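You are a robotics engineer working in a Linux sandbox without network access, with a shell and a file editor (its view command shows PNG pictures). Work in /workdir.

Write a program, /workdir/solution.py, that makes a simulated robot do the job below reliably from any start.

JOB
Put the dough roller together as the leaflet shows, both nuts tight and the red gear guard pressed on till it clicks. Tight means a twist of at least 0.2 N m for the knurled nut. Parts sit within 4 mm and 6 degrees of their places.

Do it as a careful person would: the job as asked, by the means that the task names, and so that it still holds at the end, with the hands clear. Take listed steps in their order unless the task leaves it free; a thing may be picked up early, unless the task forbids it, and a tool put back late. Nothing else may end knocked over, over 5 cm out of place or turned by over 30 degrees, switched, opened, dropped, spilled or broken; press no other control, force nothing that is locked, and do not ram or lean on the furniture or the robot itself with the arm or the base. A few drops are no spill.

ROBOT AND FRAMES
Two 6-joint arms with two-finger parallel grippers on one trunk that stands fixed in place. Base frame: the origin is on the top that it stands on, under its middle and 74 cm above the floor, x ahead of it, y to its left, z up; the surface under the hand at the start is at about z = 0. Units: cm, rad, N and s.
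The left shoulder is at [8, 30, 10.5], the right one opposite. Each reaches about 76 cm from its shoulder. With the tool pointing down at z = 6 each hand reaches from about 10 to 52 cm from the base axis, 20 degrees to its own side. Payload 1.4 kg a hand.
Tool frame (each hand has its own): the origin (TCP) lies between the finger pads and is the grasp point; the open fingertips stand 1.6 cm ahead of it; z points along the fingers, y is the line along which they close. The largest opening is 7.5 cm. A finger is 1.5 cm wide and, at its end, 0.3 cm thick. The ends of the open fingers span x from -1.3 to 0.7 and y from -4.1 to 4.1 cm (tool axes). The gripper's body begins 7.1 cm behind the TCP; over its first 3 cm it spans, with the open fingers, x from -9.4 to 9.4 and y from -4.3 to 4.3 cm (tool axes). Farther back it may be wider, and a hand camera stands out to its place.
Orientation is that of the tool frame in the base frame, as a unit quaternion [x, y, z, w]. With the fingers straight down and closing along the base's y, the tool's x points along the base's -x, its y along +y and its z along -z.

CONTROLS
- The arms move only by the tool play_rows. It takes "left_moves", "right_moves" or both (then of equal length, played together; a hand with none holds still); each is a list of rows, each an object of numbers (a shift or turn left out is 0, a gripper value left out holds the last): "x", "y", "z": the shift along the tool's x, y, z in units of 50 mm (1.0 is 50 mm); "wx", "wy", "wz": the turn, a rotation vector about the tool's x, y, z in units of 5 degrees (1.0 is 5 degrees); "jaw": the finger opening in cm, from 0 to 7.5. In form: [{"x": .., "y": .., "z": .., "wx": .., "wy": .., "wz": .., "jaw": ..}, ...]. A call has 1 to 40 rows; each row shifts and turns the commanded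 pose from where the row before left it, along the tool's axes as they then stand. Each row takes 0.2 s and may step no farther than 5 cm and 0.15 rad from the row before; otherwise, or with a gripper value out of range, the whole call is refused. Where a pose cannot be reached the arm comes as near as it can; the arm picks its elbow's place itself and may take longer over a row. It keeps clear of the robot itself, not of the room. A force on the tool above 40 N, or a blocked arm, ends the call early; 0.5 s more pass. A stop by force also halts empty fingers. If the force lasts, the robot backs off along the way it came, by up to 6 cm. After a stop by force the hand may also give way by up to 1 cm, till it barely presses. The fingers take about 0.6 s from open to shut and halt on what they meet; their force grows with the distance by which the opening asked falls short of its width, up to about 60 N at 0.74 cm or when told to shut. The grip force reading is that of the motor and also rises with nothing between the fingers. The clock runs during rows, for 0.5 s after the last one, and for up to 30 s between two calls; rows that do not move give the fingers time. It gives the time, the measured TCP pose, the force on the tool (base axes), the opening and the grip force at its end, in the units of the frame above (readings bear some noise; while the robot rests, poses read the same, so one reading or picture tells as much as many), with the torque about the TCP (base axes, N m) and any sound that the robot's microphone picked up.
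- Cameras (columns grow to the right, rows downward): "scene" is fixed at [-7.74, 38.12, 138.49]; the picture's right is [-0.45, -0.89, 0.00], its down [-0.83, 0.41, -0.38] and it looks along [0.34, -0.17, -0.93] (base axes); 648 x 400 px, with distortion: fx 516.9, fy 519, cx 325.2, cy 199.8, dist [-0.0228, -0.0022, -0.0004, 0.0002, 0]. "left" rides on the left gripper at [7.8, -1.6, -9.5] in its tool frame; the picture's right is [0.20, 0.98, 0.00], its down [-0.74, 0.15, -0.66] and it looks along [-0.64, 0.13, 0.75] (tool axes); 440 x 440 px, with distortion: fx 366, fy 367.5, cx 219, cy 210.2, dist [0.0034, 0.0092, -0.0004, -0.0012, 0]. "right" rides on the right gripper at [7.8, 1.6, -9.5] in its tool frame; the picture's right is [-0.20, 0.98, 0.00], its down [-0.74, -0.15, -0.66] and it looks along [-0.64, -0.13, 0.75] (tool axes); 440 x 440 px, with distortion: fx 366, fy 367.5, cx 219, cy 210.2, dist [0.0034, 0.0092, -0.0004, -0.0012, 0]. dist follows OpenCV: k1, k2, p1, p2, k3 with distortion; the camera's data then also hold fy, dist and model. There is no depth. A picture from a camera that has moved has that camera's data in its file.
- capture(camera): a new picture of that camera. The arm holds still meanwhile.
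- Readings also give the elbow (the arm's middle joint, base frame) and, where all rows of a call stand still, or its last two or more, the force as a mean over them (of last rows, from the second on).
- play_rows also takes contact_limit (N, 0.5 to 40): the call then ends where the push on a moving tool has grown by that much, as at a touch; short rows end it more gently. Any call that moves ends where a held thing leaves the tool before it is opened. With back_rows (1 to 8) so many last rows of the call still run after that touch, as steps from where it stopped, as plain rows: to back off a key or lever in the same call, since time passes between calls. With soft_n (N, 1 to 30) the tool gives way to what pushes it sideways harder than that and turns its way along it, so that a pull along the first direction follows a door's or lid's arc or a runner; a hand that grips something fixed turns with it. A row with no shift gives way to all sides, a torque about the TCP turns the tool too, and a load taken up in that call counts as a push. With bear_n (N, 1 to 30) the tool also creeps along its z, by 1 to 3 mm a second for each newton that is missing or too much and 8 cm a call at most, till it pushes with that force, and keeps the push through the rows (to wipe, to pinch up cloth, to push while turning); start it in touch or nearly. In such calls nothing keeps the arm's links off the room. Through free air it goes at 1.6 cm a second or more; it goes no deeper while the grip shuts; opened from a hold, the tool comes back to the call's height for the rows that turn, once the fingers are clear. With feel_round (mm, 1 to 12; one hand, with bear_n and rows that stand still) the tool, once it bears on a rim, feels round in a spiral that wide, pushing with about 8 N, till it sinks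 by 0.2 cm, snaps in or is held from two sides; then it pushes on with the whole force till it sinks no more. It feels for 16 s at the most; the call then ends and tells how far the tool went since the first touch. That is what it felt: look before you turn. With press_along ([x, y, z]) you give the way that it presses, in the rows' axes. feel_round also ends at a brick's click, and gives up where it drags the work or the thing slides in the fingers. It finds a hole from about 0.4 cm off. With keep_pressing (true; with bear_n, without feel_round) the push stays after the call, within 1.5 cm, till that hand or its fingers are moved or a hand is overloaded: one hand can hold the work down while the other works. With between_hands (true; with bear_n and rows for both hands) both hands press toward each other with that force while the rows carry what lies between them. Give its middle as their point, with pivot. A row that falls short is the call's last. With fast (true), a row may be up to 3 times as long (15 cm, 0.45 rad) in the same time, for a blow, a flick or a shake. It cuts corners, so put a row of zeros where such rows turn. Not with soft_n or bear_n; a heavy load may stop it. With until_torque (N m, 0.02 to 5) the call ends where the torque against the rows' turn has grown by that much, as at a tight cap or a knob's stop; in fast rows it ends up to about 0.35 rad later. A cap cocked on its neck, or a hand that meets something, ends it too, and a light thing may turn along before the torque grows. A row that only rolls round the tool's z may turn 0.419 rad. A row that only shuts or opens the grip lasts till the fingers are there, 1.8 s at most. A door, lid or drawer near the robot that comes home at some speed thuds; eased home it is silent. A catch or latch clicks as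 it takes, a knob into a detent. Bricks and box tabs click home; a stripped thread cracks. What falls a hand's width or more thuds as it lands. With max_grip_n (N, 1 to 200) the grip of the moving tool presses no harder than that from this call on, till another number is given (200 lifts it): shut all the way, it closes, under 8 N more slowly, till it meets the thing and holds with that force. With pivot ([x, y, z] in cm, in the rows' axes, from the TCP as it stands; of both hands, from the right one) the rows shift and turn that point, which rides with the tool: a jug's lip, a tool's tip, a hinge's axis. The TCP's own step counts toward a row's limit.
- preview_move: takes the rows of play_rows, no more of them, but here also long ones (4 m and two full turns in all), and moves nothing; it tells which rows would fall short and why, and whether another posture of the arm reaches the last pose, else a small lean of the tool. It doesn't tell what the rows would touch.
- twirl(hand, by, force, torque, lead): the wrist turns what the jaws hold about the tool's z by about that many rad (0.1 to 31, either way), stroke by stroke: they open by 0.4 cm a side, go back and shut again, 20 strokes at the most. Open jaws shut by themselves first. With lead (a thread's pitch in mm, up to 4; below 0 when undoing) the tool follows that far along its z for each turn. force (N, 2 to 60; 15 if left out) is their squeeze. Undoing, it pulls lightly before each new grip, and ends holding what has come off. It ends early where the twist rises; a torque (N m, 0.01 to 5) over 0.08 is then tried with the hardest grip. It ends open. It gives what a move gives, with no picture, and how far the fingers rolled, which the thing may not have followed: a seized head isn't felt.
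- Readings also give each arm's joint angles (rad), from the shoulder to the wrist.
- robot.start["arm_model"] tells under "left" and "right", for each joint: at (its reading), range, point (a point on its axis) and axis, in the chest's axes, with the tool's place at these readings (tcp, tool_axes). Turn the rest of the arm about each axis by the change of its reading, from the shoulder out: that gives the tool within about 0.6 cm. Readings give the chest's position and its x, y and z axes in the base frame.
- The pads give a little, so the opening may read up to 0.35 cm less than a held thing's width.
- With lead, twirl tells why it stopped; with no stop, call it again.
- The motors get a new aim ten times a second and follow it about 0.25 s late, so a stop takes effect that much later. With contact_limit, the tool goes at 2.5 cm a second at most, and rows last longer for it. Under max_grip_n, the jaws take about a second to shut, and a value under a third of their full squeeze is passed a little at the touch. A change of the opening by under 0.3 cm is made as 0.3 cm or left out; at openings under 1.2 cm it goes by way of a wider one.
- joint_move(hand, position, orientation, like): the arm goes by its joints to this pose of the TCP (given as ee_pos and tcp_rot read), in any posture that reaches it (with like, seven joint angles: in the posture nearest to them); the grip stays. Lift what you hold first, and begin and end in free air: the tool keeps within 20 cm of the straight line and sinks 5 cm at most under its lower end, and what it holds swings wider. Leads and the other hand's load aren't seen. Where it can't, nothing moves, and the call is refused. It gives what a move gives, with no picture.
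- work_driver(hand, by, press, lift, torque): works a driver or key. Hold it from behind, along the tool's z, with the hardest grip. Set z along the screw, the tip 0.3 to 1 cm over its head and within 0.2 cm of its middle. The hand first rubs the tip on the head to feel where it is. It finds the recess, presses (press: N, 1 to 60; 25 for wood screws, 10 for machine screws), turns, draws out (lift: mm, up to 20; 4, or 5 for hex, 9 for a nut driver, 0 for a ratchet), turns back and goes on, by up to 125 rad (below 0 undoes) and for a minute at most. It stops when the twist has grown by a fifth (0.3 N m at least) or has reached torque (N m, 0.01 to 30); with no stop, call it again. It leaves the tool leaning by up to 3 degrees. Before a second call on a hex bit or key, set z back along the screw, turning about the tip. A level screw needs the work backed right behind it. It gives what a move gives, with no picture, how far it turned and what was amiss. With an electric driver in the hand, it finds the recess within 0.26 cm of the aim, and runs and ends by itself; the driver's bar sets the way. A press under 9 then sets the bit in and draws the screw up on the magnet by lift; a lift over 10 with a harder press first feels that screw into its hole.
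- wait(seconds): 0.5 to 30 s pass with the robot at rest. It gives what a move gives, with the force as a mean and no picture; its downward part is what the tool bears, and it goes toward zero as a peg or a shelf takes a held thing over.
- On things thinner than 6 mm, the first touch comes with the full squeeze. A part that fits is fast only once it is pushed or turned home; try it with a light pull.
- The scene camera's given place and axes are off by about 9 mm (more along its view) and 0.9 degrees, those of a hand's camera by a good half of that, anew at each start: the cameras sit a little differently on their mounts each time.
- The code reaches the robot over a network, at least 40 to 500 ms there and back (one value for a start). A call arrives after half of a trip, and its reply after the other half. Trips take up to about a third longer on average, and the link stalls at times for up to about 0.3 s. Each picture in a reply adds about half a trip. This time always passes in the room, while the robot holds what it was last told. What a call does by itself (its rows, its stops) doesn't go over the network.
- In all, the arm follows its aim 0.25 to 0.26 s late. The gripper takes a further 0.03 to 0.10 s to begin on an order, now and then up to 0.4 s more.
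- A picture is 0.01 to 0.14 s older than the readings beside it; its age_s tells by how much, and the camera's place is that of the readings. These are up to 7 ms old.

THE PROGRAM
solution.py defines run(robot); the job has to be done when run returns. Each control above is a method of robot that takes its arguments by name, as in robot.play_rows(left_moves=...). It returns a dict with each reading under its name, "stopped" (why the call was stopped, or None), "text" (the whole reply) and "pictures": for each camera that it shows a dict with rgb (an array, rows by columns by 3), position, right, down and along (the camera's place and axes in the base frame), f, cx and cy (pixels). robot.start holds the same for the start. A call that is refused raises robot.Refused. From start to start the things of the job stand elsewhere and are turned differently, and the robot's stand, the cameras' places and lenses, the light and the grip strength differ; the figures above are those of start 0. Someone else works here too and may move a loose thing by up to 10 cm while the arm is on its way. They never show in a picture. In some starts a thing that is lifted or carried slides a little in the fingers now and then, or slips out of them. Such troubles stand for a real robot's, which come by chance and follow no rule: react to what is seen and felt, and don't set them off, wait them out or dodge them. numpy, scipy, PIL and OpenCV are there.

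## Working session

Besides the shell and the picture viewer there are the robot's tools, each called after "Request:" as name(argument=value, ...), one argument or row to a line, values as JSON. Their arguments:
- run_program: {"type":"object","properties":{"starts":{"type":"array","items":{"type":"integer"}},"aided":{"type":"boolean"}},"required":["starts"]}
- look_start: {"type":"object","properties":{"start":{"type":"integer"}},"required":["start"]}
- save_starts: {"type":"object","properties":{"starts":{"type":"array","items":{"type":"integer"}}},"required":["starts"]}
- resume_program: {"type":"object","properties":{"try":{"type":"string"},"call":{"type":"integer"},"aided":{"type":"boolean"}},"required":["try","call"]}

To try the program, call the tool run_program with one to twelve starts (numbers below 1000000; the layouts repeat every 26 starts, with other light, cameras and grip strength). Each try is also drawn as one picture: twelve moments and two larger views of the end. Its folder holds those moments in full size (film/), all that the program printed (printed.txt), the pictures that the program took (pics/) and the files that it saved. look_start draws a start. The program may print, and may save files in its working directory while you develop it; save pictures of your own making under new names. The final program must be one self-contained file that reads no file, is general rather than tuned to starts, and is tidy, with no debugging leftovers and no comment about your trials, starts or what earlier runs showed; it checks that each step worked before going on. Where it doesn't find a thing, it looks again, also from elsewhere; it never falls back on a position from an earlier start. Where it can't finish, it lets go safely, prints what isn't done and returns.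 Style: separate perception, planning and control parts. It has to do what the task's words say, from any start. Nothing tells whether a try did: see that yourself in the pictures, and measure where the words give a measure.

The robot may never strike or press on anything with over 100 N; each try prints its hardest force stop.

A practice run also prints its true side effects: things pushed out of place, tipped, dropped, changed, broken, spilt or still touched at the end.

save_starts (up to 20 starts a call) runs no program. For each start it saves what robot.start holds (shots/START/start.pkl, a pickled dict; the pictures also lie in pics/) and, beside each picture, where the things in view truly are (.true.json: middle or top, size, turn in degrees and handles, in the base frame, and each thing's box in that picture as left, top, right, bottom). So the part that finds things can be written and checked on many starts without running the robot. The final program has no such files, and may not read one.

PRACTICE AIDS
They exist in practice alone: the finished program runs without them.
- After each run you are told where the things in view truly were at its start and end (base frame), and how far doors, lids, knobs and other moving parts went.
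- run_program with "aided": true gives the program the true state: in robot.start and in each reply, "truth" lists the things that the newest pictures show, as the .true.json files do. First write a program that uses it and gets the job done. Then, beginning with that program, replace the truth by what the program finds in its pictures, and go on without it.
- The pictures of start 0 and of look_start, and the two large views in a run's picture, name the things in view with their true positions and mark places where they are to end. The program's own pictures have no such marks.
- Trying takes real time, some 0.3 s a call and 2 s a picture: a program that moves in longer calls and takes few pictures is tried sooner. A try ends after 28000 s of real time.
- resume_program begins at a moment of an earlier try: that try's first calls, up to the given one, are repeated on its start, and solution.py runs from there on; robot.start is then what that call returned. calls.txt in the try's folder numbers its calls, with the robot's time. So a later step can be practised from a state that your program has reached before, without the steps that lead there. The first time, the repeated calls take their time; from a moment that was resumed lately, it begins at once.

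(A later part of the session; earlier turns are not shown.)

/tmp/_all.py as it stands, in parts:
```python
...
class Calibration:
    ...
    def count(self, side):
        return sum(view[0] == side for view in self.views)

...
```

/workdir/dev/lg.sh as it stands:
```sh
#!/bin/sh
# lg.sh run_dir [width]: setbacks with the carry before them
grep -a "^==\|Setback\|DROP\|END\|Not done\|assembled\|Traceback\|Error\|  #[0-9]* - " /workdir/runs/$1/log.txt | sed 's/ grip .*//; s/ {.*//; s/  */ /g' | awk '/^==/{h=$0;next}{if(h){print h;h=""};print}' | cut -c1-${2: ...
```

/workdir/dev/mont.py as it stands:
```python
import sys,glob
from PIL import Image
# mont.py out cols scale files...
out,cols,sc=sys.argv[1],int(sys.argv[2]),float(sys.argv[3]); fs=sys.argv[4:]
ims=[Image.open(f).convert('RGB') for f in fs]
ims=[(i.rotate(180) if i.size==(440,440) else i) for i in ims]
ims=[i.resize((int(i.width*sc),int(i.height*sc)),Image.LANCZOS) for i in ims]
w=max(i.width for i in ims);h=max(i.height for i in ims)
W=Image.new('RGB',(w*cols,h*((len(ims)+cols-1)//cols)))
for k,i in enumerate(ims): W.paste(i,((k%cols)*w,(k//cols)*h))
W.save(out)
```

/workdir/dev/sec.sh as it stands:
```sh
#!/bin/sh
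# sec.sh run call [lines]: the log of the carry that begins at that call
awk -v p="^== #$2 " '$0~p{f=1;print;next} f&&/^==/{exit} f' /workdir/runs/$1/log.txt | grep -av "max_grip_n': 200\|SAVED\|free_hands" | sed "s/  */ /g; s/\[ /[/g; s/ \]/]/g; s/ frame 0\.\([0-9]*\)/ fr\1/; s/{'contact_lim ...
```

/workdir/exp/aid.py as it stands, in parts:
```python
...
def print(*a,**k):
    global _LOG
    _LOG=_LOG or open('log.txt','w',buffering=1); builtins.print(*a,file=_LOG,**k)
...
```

```bash
cd /workdir; python dev/mont.py /tmp/m.png 2 0.8 runs/028_start11/ov/186.jpg runs/028_start11/ov/188.jpg runs/028_start11/ov/237.jpg runs/028_start19/ov/269.jpg; sed -n 1,224p src/d_edges.py
```

```text
# ======================================================================================
# Perception: pictures, and fitting a shape's edges to them
# ======================================================================================

class Picture:
    """A camera's picture. `veil` marks the pixels in which the robot itself is in the way."""

    def __init__(self, shot):
        self.focal = np.array([shot['f'], shot.get('fy', shot['f'])])
        self.centre = np.array([shot['cx'], shot['cy']])
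        self.lens = np.array(shot.get('dist', np.zeros(5)), float)
        self.pose = pose(shot['position'], orthonormal(np.c_[shot['right'], shot['down'], shot['along']]))
        self.rgb = np.asarray(shot['rgb'])
        self.size = np.array(self.rgb.shape[1::-1])
        self.smooth = cv2.GaussianBlur(self.rgb.astype(np.float32), (0, 0), 0.8)
        self.slope_x = cv2.Scharr(self.smooth, -1, 1, 0) / 32
        self.slope_y = cv2.Scharr(self.smooth, -1, 0, 1) / 32
        self.grain = 1.5 + 0.03 * self.smooth.mean(-1)
        self.veil = np.zeros(self.rgb.shape[:2], np.uint8)

    def halved(self):
        small = Picture(dict(f=self.focal[0] / 2, fy=self.focal[1] / 2, cx=self.centre[0] / 2 - 0.25, cy=self.centre[1] / 2 - 0.25,
                             dist=self.lens, rgb=cv2.resize(self.rgb, self.size // 2, interpolation=cv2.INTER_AREA),
                             **dict(zip(('right', 'down', 'along', 'position'), self.pose[:3].T))))
        small.veil = self.veil[::2, ::2].copy()
        return small

    def local(self, T):
        return inv(self.pose) @ T

    def pixels(self, points):
        """Where points, given in the camera's axes, show."""
        depth = np.maximum(points[..., 2], 0.5)
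        x, y = np.clip(points[..., 0] / depth, -2, 2), np.clip(points[..., 1] / depth, -2, 2)
        k1, k2, p1, p2, k3 = self.lens
        r = x * x + y * y
        gain = 1 + r * (k1 + r * (k2 + r * k3))
        return np.stack([x * gain + 2 * p1 * x * y + p2 * (r + 2 * x * x),
                         y * gain + p1 * (r + 2 * y * y) + 2 * p2 * x * y], -1) * self.focal + self.centre

    def rays(self, pixels):
        matrix = np.array([[self.focal[0], 0, self.centre[0]], [0, self.focal[1], self.centre[1]], [0, 0, 1]])
        flat = cv2.undistortPoints(np.array(pixels, float).reshape(-1, 1, 2), matrix, self.lens).reshape(-1, 2)
        return np.c_[flat, np.ones(len(flat))]

    def project(self, points):
        return self.pixels(apply(inv(self.pose), points))

    def on_plane(self, pixels, height=0.0):
        rays = self.rays(pixels) @ self.pose[:3, :3].T
        return self.pose[:3, 3] + rays * (height - self.pose[2, 3]) / np.minimum(rays[:, 2:], -0.02)

    def shows(self, pixels, border=3):
        inside = ((pixels >= border) & (pixels <= self.size - 1 - border)).all(-1)
        column, row = np.moveaxis(np.clip(np.round(pixels), 0, self.size - 1).astype(int), -1, 0)
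        return inside & (self.veil[row, column] == 0)

    def silhouette(self, solids, T, grow=0):
        """The pixels that solids at the pose T (in the camera's axes) cover."""
        mask = np.zeros_like(self.veil)
        for solid in solids:
            corners = apply(T, solid.corners)
            if corners[:, 2].max() > 1:
                hull = cv2.convexHull(np.round(self.pixels(corners) * 16).astype(np.int32))
                cv2.fillConvexPoly(mask, hull, 1, shift=4)
        return cv2.dilate(mask, disc(grow)) if grow else mask

    def edge_maps(self):
        """For eight directions, how near each pixel is to an edge across that direction."""
        maps = []
        for a in np.arange(8) * np.pi / 8:
            across = np.linalg.norm(self.slope_x * np.cos(a) + self.slope_y * np.sin(a), axis=-1)
            along = np.linalg.norm(self.slope_y * np.cos(a) - self.slope_x * np.sin(a), axis=-1)
            edge = saturated(np.maximum(0, across - 1.5 * along) / self.grain) * (self.veil == 0)
            maps.append(cv2.GaussianBlur(edge.astype(np.float32), (0, 0), 2.0))
        return maps


def disc(radius):
    return cv2.getStructuringElement(cv2.MORPH_ELLIPSE, (2 * radius + 1, 2 * radius + 1))


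def saturated(strength):
    return strength ** 2 / (1 + strength ** 2)


def sampled(image, pixels):
    return cv2.remap(image, pixels[..., 0].astype(np.float32), pixels[..., 1].astype(np.float32),
                     cv2.INTER_LINEAR, borderMode=cv2.BORDER_REPLICATE)


def firmness(*spreads):
    """The information matrix of a pose that is known to these spreads along and about its own axes."""
    return np.diag(1 / np.array(spreads, float) ** 2)


def carried(information, D):
    """The information about a pose T, as information about the pose T @ D."""
    R, (x, y, z) = D[:3, :3], D[:3, 3]
    A = np.block([[R, np.array([[0, -z, y], [z, 0, -x], [-y, x, 0]]) @ R], [np.zeros((3, 3)), R]])
    return A.T @ information @ A


@dataclass
class Fit:
    pose: np.ndarray
    support: float = 0.0
    count: int = 0
    information: np.ndarray = field(default_factory=lambda: np.zeros((6, 6)))


class EdgeFitter:
    """Finds the pose of a shape, in the camera's axes, at which its edges lie on those of a picture."""

    def __init__(self, picture, shape, screens=(), keep=None):
        self.picture, self.shape, self.screens, self.keep = picture, shape, screens, keep

    def in_view(self, T):
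        index = self.shape.seen_from(inv(T)[:3, 3])
        points = apply(T, self.shape.points[index])
        index = index[(points[:, 2] > 2) & self.picture.shows(self.picture.pixels(points))]
        for screen, place in self.screens:
            local = inv(place)
            index = index[~screen.hides(local[:3, 3], apply(local @ T, self.shape.points[index]), 0.1)]
        return self.keep(self, T, index) if self.keep else index

    def layout(self, T, index):
        """The pixels of the edge points, and the directions across their edges."""
        points = apply(T, self.shape.points[index])
        pixels = self.picture.pixels(points)
        along = unit(self.picture.pixels(points + 0.01 * self.shape.tangents[index] @ T[:3, :3].T) - pixels)
        return pixels, along[:, ::-1] * [-1, 1]

    def offsets(self, pixels, across, blur):
        """For each edge point, how far off the picture's edge lies, and how sure that is."""
        picture, reach = self.picture, max(2.5, 2.5 * blur)
        steps = np.arange(-reach, reach + 0.01, 0.5 if blur < 3 else 1.0)
        probes = pixels[:, None] + steps[None, :, None] * across[:, None]
        gx, gy = sampled(picture.slope_x, probes), sampled(picture.slope_y, probes)
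        nx, ny = across[:, None, :1], across[:, None, 1:]
        slope, skew = np.linalg.norm(gx * nx + gy * ny, axis=-1), np.linalg.norm(gy * nx - gx * ny, axis=-1)
        point, k = np.nonzero((slope[:, 1:-1] > slope[:, :-2]) & (slope[:, 1:-1] >= slope[:, 2:]))
        before, peak, after = slope[point, k], slope[point, k + 1], slope[point, k + 2]
        at = steps[k + 1] + (steps[1] - steps[0]) * (before - after) / np.minimum(2 * (before - 2 * peak + after), -1e-6)
        found = pixels[point] + at[:, None] * across[point]
        weight = saturated(np.maximum(0, peak - 2 * skew[point, k + 1]) / sampled(picture.grain, probes)[point, k + 1])
        weight *= np.exp(-0.5 * (at / blur) ** 2) * picture.shows(found)
        if blur <= 2 and len(point):
            rival = cKDTree(pixels).query(found)[1]
            nearest = np.abs(((found - pixels[rival]) * across[rival]).sum(1))
            weight *= np.exp(-2 * np.maximum(0, np.abs(at) - nearest) ** 2)
        total = np.bincount(point, weight, len(pixels))
        return np.bincount(point, weight * at, len(pixels)) / (total + 1e-9), total / (total + 0.15)

    def jacobian(self, T, index, across):
        points = apply(T, self.shape.points[index])
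        scaled = across * self.picture.focal / points[:, 2:]
        shift = np.c_[scaled, -(scaled * points[:, :2]).sum(1) / points[:, 2]] @ T[:3, :3]
        return np.c_[shift, np.cross(self.shape.points[index], shift)]

    def slide(self, T, reach):
        """T, turned about the camera so that the edges as a whole shift to their best place within reach."""
        index = self.in_view(T)
        if len(index) < 10:
            return T
        pixels, across = self.layout(T, index)
        bins = np.round(np.arctan2(across[:, 1], across[:, 0]) / np.pi * 8).astype(int) % 8
        score = np.zeros((2 * reach + 1, 2 * reach + 1), np.float32)
        padded = [np.pad(edges, reach) for edges in self.picture.edge_maps]
        for (column, row), k in zip(np.round(pixels).astype(int), bins):
            score += padded[k][row:row + 2 * reach + 1, column:column + 2 * reach + 1]
        shift = np.array(np.unravel_index(score.argmax(), score.shape)[::-1]) - reach
        before, after = unit(self.picture.rays([pixels.mean(0), pixels.mean(0) + shift]))
        return pose(R=rot_of(np.cross(before, after))) @ T

    def refine(self, T, expected, trust, blurs=(5, 3, 2, 1.4, 1, 0.8)):
        """Goes from T to the best fit, held toward the expected pose by the information matrix `trust`."""
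        fit = Fit(T)
        for blur in blurs:
            index = self.in_view(T)
            if len(index) < 10:
                return Fit(T)
            for _ in range(3):
                pixels, across = self.layout(T, index)
                offset, sure = self.offsets(pixels, across, blur)
                J = self.jacobian(T, index, across)
                weighted = J * (sure / blur ** 2 / 4)[:, None]
                information = weighted.T @ J
                T = nudged(T, np.linalg.solve(information + trust, weighted.T @ offset + trust @ step_to(T, expected)))
            fit = Fit(T, sure.mean(), len(index), information)
        return fit


def finger_outline(fitter, T, index):
    """Of the fingers' edge points, those on the outline of their front part."""
    pixels, across = fitter.layout(T, index)
    eye, free = inv(T)[:3, 3], np.zeros(len(index), bool)
    for s in (-1, 1):
        free |= fitter.shape.cast(eye, fitter.picture.rays(pixels + s * across) @ T[:3, :3])[1] < 0
    return index[free & (pixels[:, 1] < 345) & (fitter.shape.points[index, 2] > -4.6)]


MOUNT_TRUST = firmness(0.3, 0.3, 0.6, 0.006, 0.006, 0.006)


def finger_fit(picture, given, opening):
    """The tool's pose in the axes of its own camera, from the fingers in a picture."""
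    fitter = EdgeFitter(picture, fingers(round(opening, 2)), keep=finger_outline)
    weak = carried(MOUNT_TRUST, inv(given)) / 4
    return fitter.refine(fitter.slide(inv(given), 22), inv(given), weak, (8, 5, 3, 2, 1.4, 1, 0.8))


def find_mount(given, fits):
    """The camera's true pose on the tool, from its given pose and several finger fits."""
    total, pull = MOUNT_TRUST.copy(), np.zeros(6)
    for fit in fits:
        if fit.support > 0.6:
            information = carried(fit.information, inv(fit.pose))
            total += information
            pull += (information + MOUNT_TRUST / 4) @ step_to(given, inv(fit.pose))
    return nudged(given, np.linalg.solve(total, pull))
```

View /tmp/m.png

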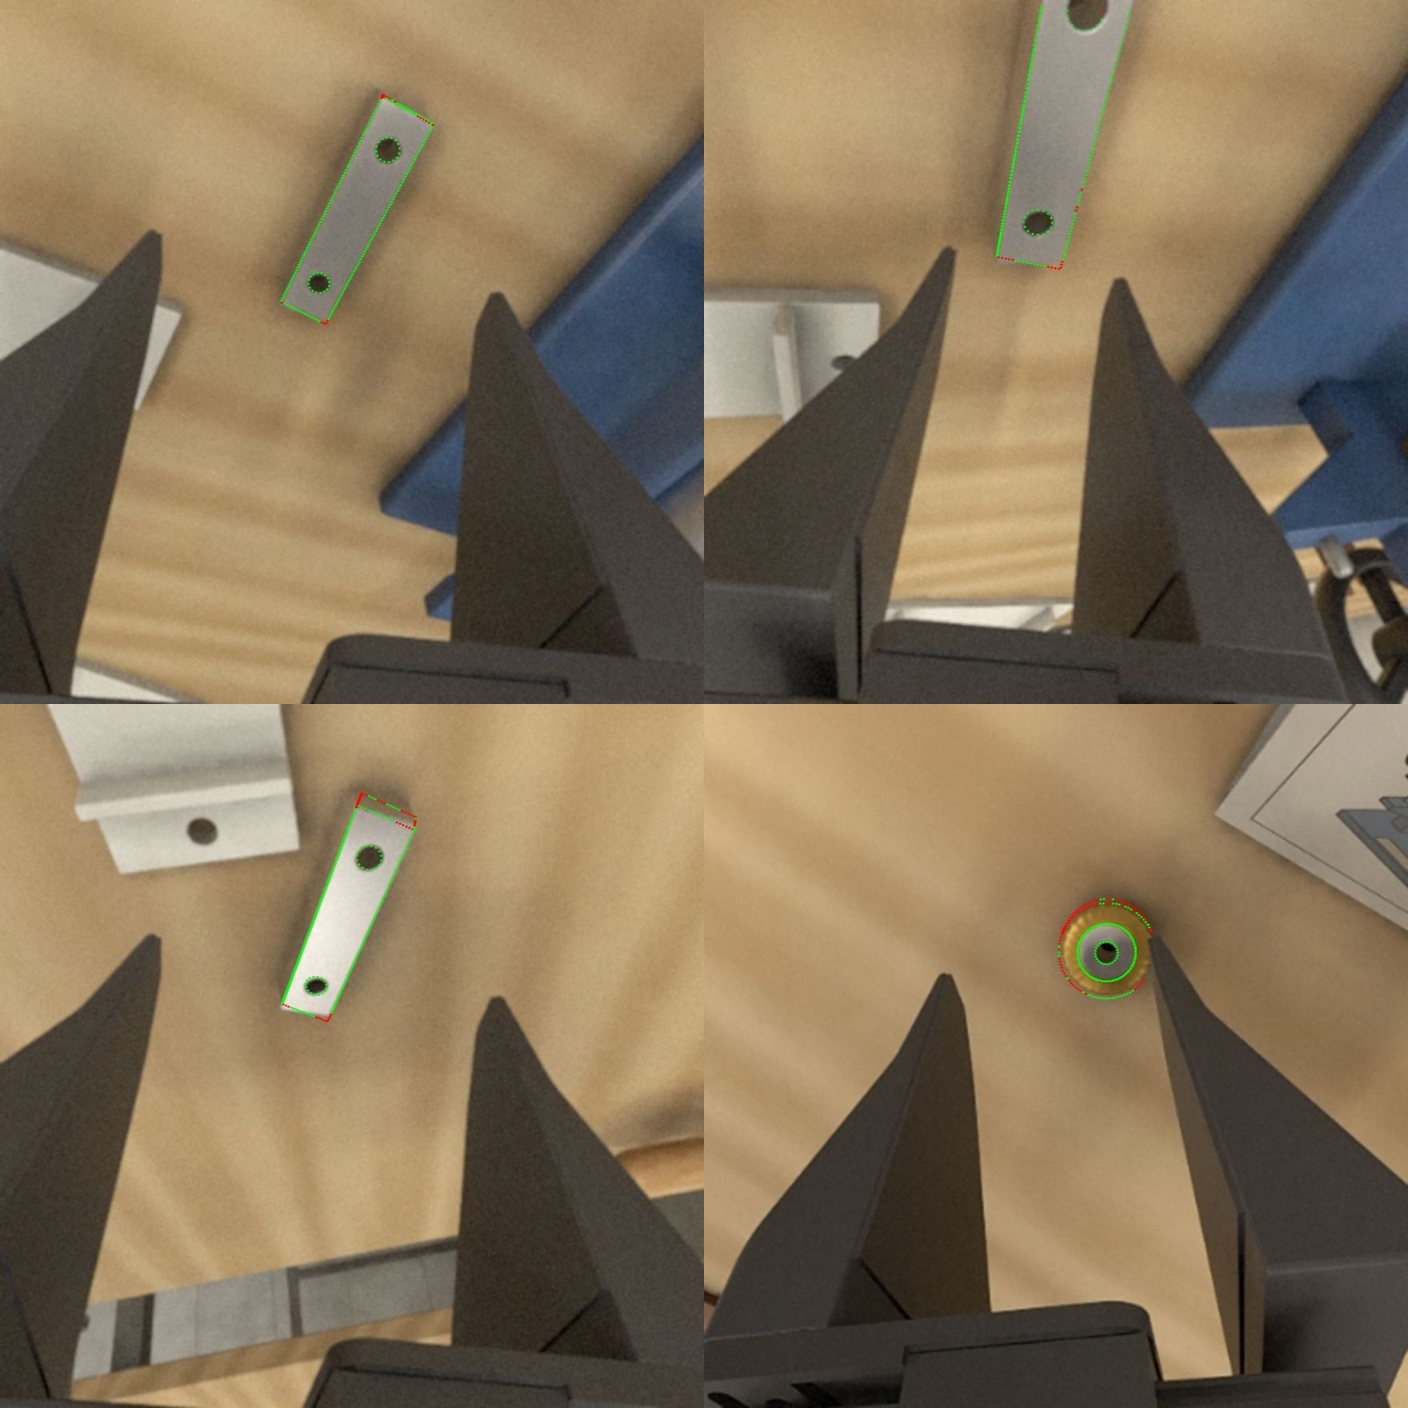

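```bash
cd /workdir; sed -n '/^== #267/,/^== #3[1-9]/p' runs/028_start19/log.txt | sed 's/  */ /g' | cut -c1-170 | head -60; cat > dev/_z.py <<'E'
import re,glob,numpy as np
def nums(s): return np.array([float(x) for x in re.findall(r'-?\d+\.?\d*',s)])
rows=[]
for f in sorted(glob.glob('/workdir/runs/028_*/log.txt')):
    L=open(f).read().split('\n')
    for i,l in enumerate(L):
        if l.startswith('==') and 'carry' in l:
            name=l.split('carry ')[1].split(' left')[0].split(' right')[0]; a=nums(l[l.index('from'):l.index(' to')]); g=nums(l[l.index('grip'):])
            t=h=None
            for m in L[i+1:i+25]:
                if m.startswith('==') : break
                if ' thing ' in m and t is None: t=nums(m[m.index('['):])
                if ' held True' in m: h=nums(m[m.index('['):]); break
            if t is not None and name not in('plain roll','handwheel roll','plate'):
                from scipy.spatial.transform import Rotation as R
                dz=np.nan
                if h is not None:
                    Rg=R.from_rotvec(np.radians(g[3:6])).as_matrix(); dz=(Rg@h[:3]+g[:3])[2]
                rows.append((a[2],t[2],dz,np.linalg.norm(t[:2]-a[:2]))); 
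                if abs(t[2])>0.45: print(f[14:25],name,'insp z',a[2],'appr z',t[2],'lat',np.round(np.linalg.norm(t[:2]-a[:2]),1),'tilt',t[4],'part in grip dz',np.round(dz,2))
r=np.array(rows); print(len(r),np.nanmean(r,0),np.nanstd(r,0)); ok=np.isfinite(r[:,2]); print(np.polyfit(r[ok,1],r[ok,2],1))
E
python dev/_z.py
```

```text
== #267 t557 carry nut right cost 9.4 stop from [ 60.9 -17.9 -0.1 -45.6 0.2] to [ 38. 0. 0. -24.3 0. ] grip [ -0.7 0. 2. 177.3 0. 31.3] 2.7
 #269 thing nut True 0.68/298 [ 59.6 -18.5 -1.5 -45.6 1. ]
 #272 felt miss [0.1 0.28 0.87] [-1.2 2.3 7.9]
 #273 felt miss [0.09 0.25 0.88] [-0.7 3.6 8.2]
 #274 felt miss [0.07 0.26 0.82] [-0.4 2.5 11.8]
 #274 settle miss [0.07 0.26 0.82] (12,) [-0.4 2.5 11.8]
Setback: the fingers do not get round the nut
 #274 free_hands
SAVED 276 t576 cpu 92
 #277 - nut [ 59.6 -18.5 -1.5 -45.6 1. ]
 #277 + nut [ 60.5 -19.5 -0. 10. 0. ]
 #279 recognise nut True 0.78/338 [ 60.5 -19.4 -0.1 9. 0.4] 
== #279 t583 carry nut right cost 9.2 stop from [ 60.5 -19.4 -0.1 -171. 0.4] to [ 38. 0. 0. -144.3 0. ] grip [ 0.4 0. 2.1 177.3 0. -31.3] 2.7
 #281 thing nut True 0.79/332 [ 59.9 -19.7 -1.1 -171. 2.1]
 #285 felt miss [0.38 0.02 0.93] [0. 0.4 0.9]
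 #286 felt miss [0.33 0.1 0.51] [-0.9 0.1 2.9]
 #287 felt miss [0.41 0.15 0.65] [3.9 0.1 2.4]
 #287 settle miss [0.41 0.15 0.65] (12,) [3.9 0.1 2.4]
Setback: the fingers do not get round the nut
 #287 free_hands
SAVED 289 t604 cpu 97
 #292 recognise nut True 0.79/340 [ 61.3 -19.1 -0.9 -172.4 0.5] 
== #292 t610 carry nut right cost 9.8 final from [ 61.3 -19.1 -0.9 -172.4 0.5] to [ 46.6 16.6 12.4 -134.3 0. ] grip [ 1.1 0. 1.9 165.7 0. -70.3] 2.7
 #294 thing nut True 0.68/360 [ 61.1 -19.5 -0.5 -172.4 0.1]
 #297 felt miss [ 0.2 -0.04 0.7 ] [-0.4 -0.4 0.5]
 #299 r {'max_grip_n': 200} [59.97, -19.88, 0.96] F [-0.6, -0.1, -0.1] M [0.0, -0.02, -0.02] o 2.57 
 #300 felt miss [-0.45 -0.08 -1.3 ] [-2.5 -0.5 -1.6]
 #301 held True 0.53/223 [ 0.9 -0.01 1.49 165.4 0.04 -70.88]
 #303 held True 0.59/220 [ 0.9 -0.01 1.49 165.4 0.04 -70.88]
 off z14.2 [-0.06 -0.19 1.02] 1.4deg frame 0.52/94 F [-0.5 -0.2 -1.1]
 #305 held True 0.58/223 [ 0.9 -0.01 1.49 165.4 0.04 -70.88]
 off z14.2 [-0.19 -0.02 -0.09] 0.5deg frame 0.40/75 F [-0.4 0.2 -0.7]
 #306 tap 
 #306 r {} [46.65, 15.63, 15.82] F [-0.6, -1.2, -0.7] M [0.02, -0.02, -0.03] o 2.57 {'right hand out of reach, approached as far as the arm can': 'row 3 (row 3: the arm i
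 #307 held True 0.57/223 [ 0.9 -0.01 1.49 165.4 0.04 -70.88]
 off z13.0 [ 0.07 -0.1 1.61] 1.5deg frame 0.50/97 F [-0.6 -1.2 -0.7]
 #308 tap 
 #309 held True 0.54/223 [ 0.9 -0.01 1.49 165.4 0.04 -70.88]
 off z13.0 [-0.26 0.19 0.07] 0.7deg frame 0.48/52 F [0.8 0.8 3.3]
 #314 frame r 0.39/113 [44.7 23.9 0. 85.7 0. ]
 #314 thing nut True 0.69/363 [46.7 16.6 13.2 85.7 0.1]
 off_seat [-0. -0.1 0.8 0. 0.1]
SAVED 314 t645 cpu 104
== #316 t652 tighten left 25
028_start10 short bearing insp z 0.3 appr z 0.5 lat 0.1 tilt 1.4 part in grip dz -0.45
028_start10 short bearing insp z 0.4 appr z 1.0 lat 0.4 tilt 2.6 part in grip dz -0.08
028_start10 tall bearing insp z 0.2 appr z 0.5 lat 0.2 tilt 1.7 part in grip dz 0.1
028_start11 cap insp z -0.5 appr z -0.7 lat 0.4 tilt 16.4 part in grip dz nan
028_start11 cap insp z -0.8 appr z -0.6 lat 0.0 tilt 20.2 part in grip dz nan
028_start12 short bearing insp z 0.2 appr z 0.5 lat 0.3 tilt 2.1 part in grip dz 0.03
028_start12 tall bearing insp z 0.4 appr z 0.6 lat 0.2 tilt 0.9 part in grip dz -0.05
028_start19 short bearing insp z 0.3 appr z 0.5 lat 0.0 tilt 2.4 part in grip dz -0.06
028_start19 nut insp z -0.1 appr z -1.5 lat 1.4 tilt 1.0 part in grip dz nan
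028_start19 nut insp z -0.1 appr z -1.1 lat 0.7 tilt 2.1 part in grip dz nan
028_start19 nut insp z -0.9 appr z -0.5 lat 0.4 tilt 0.1 part in grip dz 0.22
028_start20 tall bearing insp z 0.4 appr z 0.5 lat 0.1 tilt 3.2 part in grip dz -0.3
028_start7/ nut insp z 0.3 appr z 0.7 lat 0.1 tilt 1.4 part in grip dz 0.15
028_start7/ guard insp z 0.0 appr z -0.7 lat 1.5 tilt 4.6 part in grip dz 0.19
028_start8/ short bearing insp z -1.2 appr z -0.7 lat 0.7 tilt 0.6 part in grip dz 0.02
028_start8/ tall bearing insp z -0.5 appr z -0.6 lat 0.3 tilt 1.8 part in grip dz 0.02
028_start8/ cap insp z -0.6 appr z -0.6 lat 0.1 tilt 14.0 part in grip dz nan
028_start8/ cap insp z -1.0 appr z -1.4 lat 0.8 tilt 22.7 part in grip dz nan
98 [-0.05204082 -0.04489796 -0.02697943  0.3029104 ] [0.29631395 0.37853705 0.20200194 0.39971978]
[-0.05664227 -0.02650741]
```

```bash
cd /workdir; for s in 8 10 12 14; do echo "### $s"; dev/lg.sh 028_start$s 150 | grep -B1 "plate does not go in"; done; n=$(dev/lg.sh 028_start12 | grep -B1 "plate does not go in" | head -1 | cut -d' ' -f2 | tr -d '#'); dev/sec.sh 028_start12 $n 75
```

```text
### 8
== #551 t1264 carry plate left cost 2.7 final from [ 52.2 18.1 -0.2 152.1 0.5] to [ 18.8 -1.8 7.4 -175.5 0. ]
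Setback: the plate does not go in
### 10
== #538 t1314 carry plate right cost 3.8 final from [ 39.1 -28.2 -0.2 -101.1 1.5] to [ 28.8 12.1 7.4 -78.4 0. ]
Setback: the plate does not go in
### 12
== #491 t1067 carry plate left cost 3.9 final from [ 57.7 20. 0.2 -104.8 1.2] to [ 38.6 7.5 7.4 -163.2 0. ]
Setback: the plate does not go in
### 14
== #548 t1281 carry plate right cost 2.8 final from [ 43.3 -44.5 0.5 -58.3 3.8] to [ 32.2 -1.8 7.4 -61.8 0. ]
Setback: the plate does not go in
== #491 t1067 carry plate left cost 3.9 final from [57.7 20. 0.2 -104.8 1.2] to [38.6 7.5 7.4 -163.2 0.] grip [-5.6 -0.4 2.4 -116.4 116.4 20.5] 0.4
 #493 thing plate True 0.73/332 [57.7 19.7 0. -105.1 0.3]
 #497 felt miss [-0.23 -0.04 -0.39] [-6.2 0.7 -2.2]
 #498 held True 0.79/264 [0.62 -5.6 2.32 116.42 -116.42 -20.5]
 #500 held True 0.73/215 [0.79 -5.66 1.99 116.2 -115.62 -21.89]
 off z9.0 [-0.17 -0.69 1.3] 1.9deg fr76/17 F [3.5 -0.1 0.2]
 #502 held True 0.74/192 [0.87 -5.68 1.79 115.71 -115.39 -22.82]
 off z9.0 [-0.15 -0.22 0.13] 0.8deg fr00/0 F [3.6 -1.3 1.8]
 #503 tap 
 #504 held True 0.76/208 [0.83 -5.71 1.68 116.08 -116.12 -24.13]
 off z7.4 [0.1 0.39 1.67] 1.1deg fr79/13 F [2.3 -0.5 5.2]
 #505 tap 
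 #506 held True 0.76/198 [0.93 -5.71 1.62 115.97 -115.24 -24.21]
 off z7.4 [0.11 -0.19 1.77] 0.6deg fr00/0 F [2.3 -0.5 6.7]
 #507 tap 0.6
 off z7.4 [0.06 0.18 1.77] 1.1deg fr56/12 F [-2. 1.4 3.]
 #509 tap 
 off z7.4 [0.03 0.09 1.77] 0.5deg fr61/12 F [2.7 -0.8 6.6]
 #511 tap 
 off z7.4 [0.06 -0.04 1.78] 0.4deg fr00/0 F [0.5 -0.7 4.4]
 #513 tap 0.6
 off z7.4 [0.15 0.2 1.78] 1.1deg fr58/21 F [-1.1 0.7 1.5]
 #515 tap 
 off z7.4 [0.11 0.11 1.76] 0.5deg fr00/0 F [1.4 -1.1 5.4]
 #517 tap 
 off z7.4 [0.06 0.15 1.75] 0.4deg fr58/22 F [2. -0.1 4.5]
 #519 tap 0.6
 off z7.4 [-0.11 0.09 1.78] 1.2deg fr46/60 F [-1.7 2. 1.5]
 #521 tap 
 off z7.4 [-0.03 -0.03 1.77] 0.4deg fr00/0 F [2.3 -0.7 3.8]
 #523 tap 
 off z7.4 [-0.03 -0.02 1.77] 0.4deg fr00/0 F [1.8 -1.9 5.5]
 #525 tap 0.6
 off z7.4 [0.14 0.2 1.82] 1.2deg fr68/11 F [-0.9 0.4 1.9]
 #527 tap 
 off z7.4 [0.12 0.06 1.79] 0.4deg fr60/11 F [1.8 -0.5 4.5]
 #529 tap 
 off z7.4 [-0.05 0.04 1.8] 0.5deg fr59/10 F [2.7 -1.7 5.6]
 #531 felt miss [-0.41 -0.77 0.26] [0.7 0.2 0.3]
Setback: the plate does not go in
 #534 held True 0.78/262 [0.79 -5.66 2. 116.35 -115.58 -22.]
 #536 l lim6 r4 touch [22.37, 1.22, 2.87] F [0.7, -1.2, 0.8] M [-0.02, 0.04, -0.02] o 0.31 
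 #537 l lim6 r4 touch [22.36, 1.23, 2.87] F [0.0, -1.4, -0.3] M [0.03, 0.05, -0.01] o 0.31 
 #544 recognise plate True 0.63/700 [24.7 -4.1 0.5 -71.4 1.1] 
```

```bash
cd /workdir; python dev/mont.py /tmp/m.png 3 0.55 runs/028_start12/ov/{498,502,520}.jpg  runs/028_start8/ov/$(ls runs/028_start8/ov | sort -n | awk -F. '$1>570' | head -1) runs/028_start10/ov/$(ls runs/028_start10/ov | sort -n | awk -F. '$1>560' | head -1) runs/028_start14/ov/$(ls runs/028_start14/ov | sort -n | awk -F. '$1>570' | head -1); dev/sec.sh 028_start8 551 24;  dev/sec.sh 028_start10 538 24;  dev/sec.sh 028_start14 548 24
```

```text
== #551 t1264 carry plate left cost 2.7 final from [52.2 18.1 -0.2 152.1 0.5] to [18.8 -1.8 7.4 -175.5 0.] grip [5.6 0.1 2.3 127.3 -127.3 0.] 0.4
 #553 thing plate True 0.74/416 [52.1 18. -0. 151.8 0.7]
 #555 felt miss [0.17 -0.18 0.67] [2.4 -1.2 0.7]
 #558 felt miss [-0.22 -0.01 -0.77] [-1.1 0.9 -1.2]
 #559 held True 0.79/286 [0.22 5.58 2.15 126.75 -127.42 -0.33]
 off z9.0 [0.29 -0. 1.3] 0.7deg fr79/82 F [-0.3 -1.9 1.1]
 off z9.0 [-0.09 0.09 0.1] 0.3deg fr77/64 F [-0.8 -0.9 0.]
 #564 tap 
 #565 held True 0.71/145 [0.38 5.59 1.88 125.73 -126.24 -2.66]
 off z7.4 [-0.06 0.12 0.95] 2.2deg fr71/65 F [-0.3 -1.2 -0.9]
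 #566 l lim8 r4 touch [13.75, -2.18, 10.11] F [-0.8, 2.2, 0.4] M [-0.01, 0.09, -0.03] o 0.29 
 #567 l lim8 r4 touch [13.87, -2.11, 10.18] F [-0.3, 1.2, -1.7] M [0.02, 0.01, 0.03] o 0.29 
 off z7.4 [-0. 0.25 0.83] 0.7deg fr74/66 F [-0.3 1.2 -1.7]
 #569 tap 
 off z7.4 [0.08 0.07 0.74] 0.1deg fr79/57 F [0.3 -2.2 5.8]
 #571 tap 0.6
 off z7.4 [-0.08 0.14 0.78] 0.4deg fr73/65 F [0.2 -0.1 4.]
 #573 tap 
 off z7.4 [-0.08 0.1 0.77] 0.4deg fr74/64 F [0.5 -1.6 5.3]
 #575 tap 
 off z7.4 [0.04 0.07 0.74] 0.4deg fr71/68 F [0.8 -5.1 9.3]
 #577 tap 0.6
 off z7.4 [-0.11 0.1 0.74] 0.3deg fr76/63 F [0.8 2.5 1.9]
 #579 tap 
== #538 t1314 carry plate right cost 3.8 final from [39.1 -28.2 -0.2 -101.1 1.5] to [28.8 12.1 7.4 -78.4 0.] grip [5.6 -1.4 2.4 -116.4 116.4 20.5] 0.4
 #540 thing plate True 0.78/413 [39. -28.3 -0.2 -101.3 1.7]
 #544 felt miss [-0.32 0.01 -0.72] [0.2 0.4 -1.2]
 #545 held True 0.80/248 [-0.41 5.66 2.55 116.08 -116.49 -20.48]
 off z9.0 [0.06 -0.32 1.22] 1.1deg fr64/250 F [-1.3 -1. -1.2]
 off z9.0 [-0.03 0.19 -0.13] 0.2deg fr69/245 F [-2.9 -4.3 -1.4]
 #550 tap 
 off z7.4 [0.13 0.09 1.64] 1.1deg fr66/245 F [1.3 2.3 5.9]
 #552 tap 
 off z7.4 [-0.1 0.18 1.61] 0.9deg fr68/246 F [0.8 1.5 4.9]
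 #554 tap 0.6
 off z7.4 [-0.18 0.17 1.68] 2.0deg fr64/246 F [-0.9 -3. 1.9]
 #556 tap 
 off z7.4 [-0.08 0.09 1.6] 1.1deg fr68/245 F [0.7 1.6 4.2]
 #558 tap 
 off z7.4 [-0.01 -0.18 1.31] 0.6deg fr69/256 F [0.5 0.3 1.1]
 #560 tap 0.6
 off z7.4 [-0.15 0.23 1.6] 1.4deg fr66/243 F [-1.6 -1.2 0.7]
 #562 tap 
 off z7.4 [-0.03 0.08 1.63] 0.8deg fr66/250 F [0.8 0.9 4.1]
 #564 tap 
 off z7.4 [-0.07 0.06 1.55] 0.3deg fr67/252 F [0.5 3.3 4.9]
 #566 tap 0.6
 off z7.4 [-0.17 0.04 1.76] 1.9deg fr65/251 F [-0.9 -1.4 0.8]
== #548 t1281 carry plate right cost 2.8 final from [43.3 -44.5 0.5 -58.3 3.8] to [32.2 -1.8 7.4 -61.8 0.] grip [-5.6 -0.2 2.4 -122. 122. 10.7] 0.4
 #550 thing plate True 0.78/406 [43.3 -44.3 0.7 -58.2 4.1]
 #554 felt miss [-0.13 0.14 -0.64] [-1.3 0.1 -2.1]
 #555 held True 0.81/270 [0.12 -5.6 2.25 123.59 -123.14 -8.84]
 off z9.0 [0.03 -0.18 1.58] 0.8deg fr82/130 F [-2.8 -5.5 -3.8]
 #559 held True 0.82/123 [0.74 -5.6 1.31 120.59 -119.88 -14.68]
 off z9.0 [-0.03 0.83 0.55] 6.1deg fr80/51 F [-2.4 -2.8 -2.3]
 #561 held True 0.79/136 [0.67 -5.46 1.42 121.37 -120.07 -14.44]
 off z9.0 [0.07 0.64 -0.21] 1.4deg fr68/37 F [1.6 3.6 1.7]
 off z9.0 [-0.01 0.57 -0.18] 1.3deg fr55/67 F [-2.8 -3.2 -2.2]
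 #565 tap 
 off z7.4 [-0.05 0.49 1.07] 0.7deg fr00/0 F [-1.2 -0.1 1.4]
 #567 tap 
 #568 held True 0.76/113 [0.47 -5.46 1.69 121.99 -121.01 -12.71]
 off z7.4 [0.41 -2.59 1.14] 6.1deg fr77/66 F [1. 1.6 0.7]
 #569 felt miss [1.02 0.88 0.42] [0.2 -0.6 -1.2]
 #570 held True 0.75/192 [0.23 -5.59 2.09 123.41 -122.31 -10.56]
 off z9.0 [0.6 -4.54 0.12] 12.0deg fr00/0 F [0.2 -0.6 -1.2]
 off z9.0 [-0.12 -0.23 0.47] 1.2deg fr76/108 F [2.6 3.5 0.9]
 #573 tap 0.6
 #574 held True 0.83/142 [0.28 -5.55 1.82 122.78 -122.76 -12.17]
 off z7.4 [-0.05 0.11 1.34] 1.4deg fr79/101 F [-0.7 -1.5 1.1]
 #575 tap 
 #576 held True 0.84/130 [0.4 -5.53 1.77 122.29 -121.54 -12.84]
```

View /tmp/m.png

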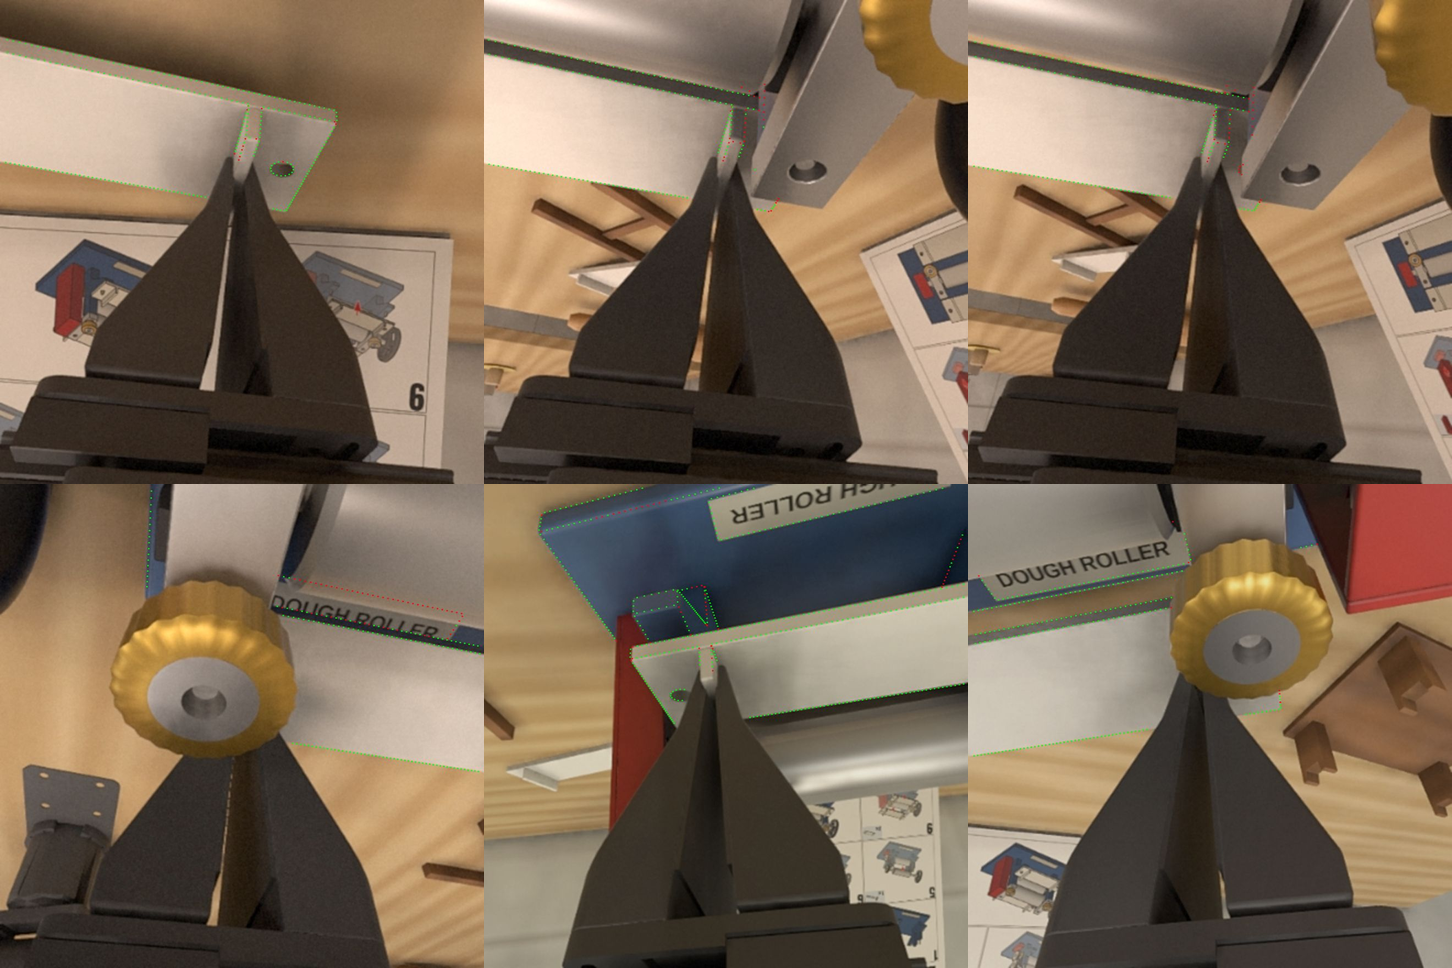

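```bash
cd /workdir; cat > dev/taps.py <<'E'
import re,glob,sys,collections,numpy as np
from scipy.spatial.transform import Rotation as R
def nums(s): return np.array([float(x) for x in re.findall(r'-?\d+\.?\d*',s)])
rows=collections.defaultdict(list)
for f in sorted(sum((glob.glob(f'/workdir/runs/{r}_*/log.txt') for r in sys.argv[2:]),[])):
    for sec in open(f).read().split('\n== ')[1:]:
        h=sec.split('\n')[0]
        if 'carry' not in h or 'final' not in h or ' tap' not in sec: continue
        name=h.split('carry ')[1].split(' left')[0].split(' right')[0]; g=nums(h[h.index('grip'):]); body=sec.split('free_hands')[0].split('SAVED')[0]
        sb=re.findall('Setback: (.*)',body); n=body.count(' tap'); rows[name].append(f'{n}{"!" if sb else ""}')
        if name==sys.argv[1]:
            Rg=R.from_rotvec(np.radians(g[3:6])).as_matrix(); to=nums(h[h.index(' to'):h.index('grip')])
            offs=re.findall(r'off z[\d.]+ \[(.*?)\] ([\d.]+)deg frame (\S+)',body); hs=[nums(x) for x in re.findall(r'held True \S+ \[(.*?)\]',body)]
            print(f[14:25],h.split()[0],'w',g[6],'at',g[:3],'pitch %3.0f'%np.degrees(np.arcsin(-Rg[2,0])),'taps',n,'frame',offs[-1][2],'last z',nums(offs[-1][0])[2],'drift',np.round(np.linalg.norm(hs[-1][:3]-hs[0][:3]),2),sb[0][:30] if sb else '')
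for k,v in rows.items(): print(k,' '.join(v))
E
python dev/taps.py plate 027 028
```

```text
027_start1/ #537 w 0.4 at [-5.6 -0.2  2.4] pitch  10 taps 1 frame 0.55/19 last z 0.32 drift 0.17 
027_start1/ #579 w 0.4 at [-5.6 -0.1  2.3] pitch  -0 taps 9 frame 0.82/59 last z 0.42 drift 0.59 
027_start3/ #689 w 0.4 at [ 5.6 -0.2  2.4] pitch  10 taps 1 frame 0.00/0 last z 0.42 drift 0.0 
027_start9/ #501 w 0.4 at [-5.6 -0.1  2.3] pitch  -0 taps 1 frame 0.72/71 last z 0.36 drift 0.02 
027_start9/ #524 w 0.4 at [-5.6 -1.2  2.4] pitch  10 taps 1 frame 0.69/256 last z 0.31 drift 0.0 
028_start10 #538 w 0.4 at [ 5.6 -1.4  2.4] pitch  20 taps 14 frame 0.67/255 last z 1.67 drift 0.0 the plate does not go in
028_start10 #592 w 0.4 at [-5.6 -0.2  2.4] pitch  10 taps 1 frame 0.34/19 last z -0.05 drift 0.16 
028_start10 #614 w 0.4 at [-5.6  1.4  2.4] pitch  20 taps 13 frame 0.68/260 last z 0.37 drift 0.0 
028_start11 #540 w 0.4 at [-5.6 -0.1  2.3] pitch  -0 taps 2 frame 0.64/14 last z 0.39 drift 0.14 
028_start11 #566 w 0.4 at [-5.6  1.2  2.4] pitch  10 taps 1 frame 0.72/243 last z 0.25 drift 0.0 
028_start12 #491 w 0.4 at [-5.6 -0.4  2.4] pitch  20 taps 14 frame 0.59/10 last z 1.8 drift 0.77 the plate does not go in
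028_start12 #544 w 0.4 at [ 5.6 -0.2  2.4] pitch  10 taps 7 frame 0.00/0 last z 0.15 drift 0.23 
028_start12 #612 w 0.4 at [5.6 0.1 2.3] pitch   0 taps 1 frame 0.84/40 last z 0.29 drift 0.28 
028_start14 #548 w 0.4 at [-5.6 -0.2  2.4] pitch  10 taps 14 frame 0.76/93 last z 1.77 drift 0.56 the plate does not go in
028_start14 #609 w 0.4 at [ 5.6 -0.2  2.4] pitch  10 taps 2 frame 0.57/19 last z 0.42 drift 0.0 
028_start14 #635 w 0.4 at [5.6 1.2 2.4] pitch  10 taps 1 frame 0.71/249 last z 0.18 drift 0.04 
028_start19 #617 w 0.4 at [-5.6 -1.2  2.4] pitch  10 taps 1 frame 0.73/182 last z 0.21 drift 0.0 
028_start19 #640 w 0.4 at [-5.6  0.4  2.4] pitch  20 taps 2 frame 0.00/0 last z 0.26 drift 0.05 
028_start20 #603 w 0.4 at [-5.6 -0.1  2.3] pitch  -0 taps 2 frame 0.36/62 last z 0.39 drift 0.19 
028_start20 #631 w 0.4 at [-5.6  1.4  2.4] pitch  20 taps 1 frame 0.69/262 last z 0.38 drift 0.24 
028_start7/ #695 w 0.4 at [-5.6  0.1  2.3] pitch   0 taps 3 frame 0.76/45 last z 0.4 drift 0.37 
028_start7/ #722 w 0.4 at [-5.6  0.1  2.3] pitch   0 taps 1 frame 0.71/34 last z 0.29 drift 0.0 
028_start8/ #551 w 0.4 at [5.6 0.1 2.3] pitch   0 taps 14 frame 0.80/58 last z 0.7 drift 0.31 the plate does not go in
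028_start8/ #607 w 0.4 at [-5.6 -0.2  2.4] pitch  10 taps 1 frame 0.40/17 last z 0.34 drift 0.04 
028_start8/ #631 w 0.4 at [-5.6 -0.2  2.4] pitch  10 taps 1 frame 0.53/43 last z 0.39 drift 0.05 
short bearing 6 2 1 1 3 1 3 2 2 1 2 1 3 1 1 3 3 1 1 2 1 1 2 6 2 3 2 2 1 1 3 3
plain roll 1 1 1 1 1 1 1 1 3 2 4 3 2 3 8 2
tall bearing 1 2 3 3 2 1 2 2 4 1 1 2 1 1 1 2 2 1 1 3 2 3 1 2 5 1 1 2 2 4 1
handwheel roll 1 1 1 1 1 1 1 1 3 1 1 1 1 1 1
cap 2 7 1 1 1 2 1 1 2 1 3 1 1 1 6 3 3 2 1 2 2 3 1 1 1 1 1 2 1
nut 3! 1 2 1 4 1 2 3 2 2 3 1 3 1 2 1 3 1 3 2 2 2 2 3 2 2 2 1
guard 6! 2 2! 11! 2 1! 8! 12! 12! 1! 1! 1! 1 1 3 5 3 7 4 3! 4 14! 28! 4 4
plate 1 9 1 1 1 14! 1 13 2 1 14! 7 1 14! 2 1 1 2 2 1 3 1 14! 1 1
```

```bash
cd /workdir; cat > dev/_b.py <<'E'
import re,glob,sys,collections,numpy as np
from scipy.spatial.transform import Rotation as R
def nums(s): return np.array([float(x) for x in re.findall(r'-?\d+\.?\d*',s)])
rows=collections.defaultdict(list)
for f in sorted(sum((glob.glob(f'/workdir/runs/{r}_*/log.txt') for r in ('027','028')),[])):
    txt=open(f).read()
    for sec in txt.split('\n== ')[1:]:
        h=sec.split('\n')[0]
        if 'carry' not in h or 'final' not in h or ' tap' not in sec: continue
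        name=h.split('carry ')[1].split(' left')[0].split(' right')[0]; g=nums(h[h.index('grip'):]); body=sec.split('free_hands')[0].split('SAVED')[0]
        if 'Setback' in body: continue
        fr=re.findall(r'frame [lr] \S+ \[(.*?)\]',body)
        if not fr: continue
        fy=nums(fr[0])[3]; to=nums(h[h.index(' to'):h.index('grip')])
        Rg=R.from_euler('z',to[3]-fy,degrees=True).as_matrix()@R.from_rotvec(np.radians(g[3:6])).as_matrix()
        ray=Rg@np.array([-7.8,0,11.1]); ray/=np.linalg.norm(ray); flat=ray*[1,1,0]; t=np.linalg.norm(flat)/-ray[2]; flat/=np.linalg.norm(flat)
        o=re.findall(r'off z[\d.]+ \[(.*?)\] ([\d.]+)deg frame (\S+)',body)[-1]; off=nums(o[0]); n=int(o[2].split('/')[1])
        os_=re.findall(r'off_seat \[(.*?)\]',body)
        rows[name].append((off[2],off@flat,off@np.cross([0,0,1],flat),t,n,nums(os_[0])[2] if os_ else np.nan))
        if name=='plate': print(f[14:25],'z %.2f along %.2f across %.2f tan %.1f n %d confirm z %.2f'%rows[name][-1])
for k,v in rows.items():
    v=np.array(v); print(k,len(v),'mean',np.nanmean(v,0).round(2),'sd',np.nanstd(v,0).round(2))
E
python dev/_b.py
```

```text
027_start1/ z 0.32 along 0.03 across 0.09 tan 1.0 n 19 confirm z 0.40
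027_start1/ z 0.42 along -0.12 across 0.12 tan 0.7 n 59 confirm z 0.21
027_start3/ z 0.42 along -0.03 across -0.02 tan 1.0 n 0 confirm z 0.30
027_start9/ z 0.36 along -0.05 across -0.04 tan 0.7 n 71 confirm z 0.12
027_start9/ z 0.31 along 0.15 across -0.06 tan 1.0 n 256 confirm z 0.05
028_start10 z -0.05 along 0.14 across 0.00 tan 1.0 n 19 confirm z 0.20
028_start10 z 0.37 along -0.20 across 0.09 tan 1.4 n 260 confirm z 0.20
028_start11 z 0.39 along -0.13 across -0.03 tan 0.7 n 14 confirm z 0.26
028_start11 z 0.25 along 0.02 across 0.02 tan 1.0 n 243 confirm z 0.25
028_start12 z 0.15 along 0.20 across -0.02 tan 1.0 n 0 confirm z 0.38
028_start12 z 0.29 along -0.12 across -0.04 tan 0.7 n 40 confirm z 0.11
028_start14 z 0.42 along -0.10 across -0.04 tan 1.0 n 19 confirm z 1.49
028_start14 z 0.18 along -0.04 across -0.11 tan 1.0 n 249 confirm z 0.17
028_start19 z 0.21 along 0.02 across 0.08 tan 1.0 n 182 confirm z 0.05
028_start19 z 0.26 along 0.03 across -0.02 tan 1.4 n 0 confirm z 0.10
028_start20 z 0.39 along 0.01 across -0.01 tan 0.7 n 62 confirm z 0.46
028_start20 z 0.38 along -0.30 across 0.11 tan 1.4 n 262 confirm z 0.24
028_start7/ z 0.40 along -0.12 across -0.16 tan 0.7 n 45 confirm z 0.24
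028_start7/ z 0.29 along -0.06 across -0.06 tan 0.7 n 34 confirm z 0.34
028_start8/ z 0.34 along -0.10 across -0.06 tan 1.0 n 17 confirm z 0.92
028_start8/ z 0.39 along 0.06 across 0.06 tan 1.0 n 43 confirm z 0.43
short bearing 32 mean [ 1.0000e-01  1.8000e-01  2.0000e-02  1.0000e+00  3.9169e+02 -0.0000e+00] sd [2.200e-01 1.300e-01 7.000e-02 4.400e-01 8.957e+01 1.700e-01]
plain roll 16 mean [ 1.4000e-01 -4.0000e-02 -2.0000e-02  1.0600e+00  2.8912e+02  1.4000e-01] sd [7.000e-02 1.000e-01 9.000e-02 1.400e-01 4.454e+01 4.000e-02]
tall bearing 31 mean [-1.0000e-02  9.0000e-02  1.0000e-02  9.1000e-01  3.6213e+02 -1.0000e-02] sd [5.000e-02 7.000e-02 6.000e-02 3.200e-01 8.294e+01 1.500e-01]
handwheel roll 15 mean [ 1.2000e-01 -4.0000e-02  2.0000e-02  9.0000e-01  3.1093e+02  1.4000e-01] sd [3.000e-02 1.400e-01 1.000e-01 3.600e-01 7.003e+01 7.000e-02]
cap 29 mean [ 0.0000e+00  7.0000e-02 -1.0000e-02  1.0400e+00  1.8507e+02 -8.0000e-02] sd [ 0.11  0.1   0.1   0.26 91.89  0.16]
nut 27 mean [ 4.000e-02  7.000e-02 -1.000e-02  1.680e+00  2.247e+02  5.800e-01] sd [1.1000e-01 1.0000e-01 5.0000e-02 2.7500e+00 1.2629e+02 7.0000e-02]
guard 12 mean [-0.0000e+00  1.0000e-02 -0.0000e+00  1.0800e+00  1.9933e+02  5.0000e-02] sd [1.4000e-01 9.0000e-02 6.0000e-02 4.2000e-01 1.1619e+02 1.9000e-01]
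plate 21 mean [ 3.100e-01 -3.000e-02 -0.000e+00  9.700e-01  9.019e+01  3.300e-01] sd [1.100e-01 1.200e-01 7.000e-02 2.300e-01 9.897e+01 3.200e-01]
```

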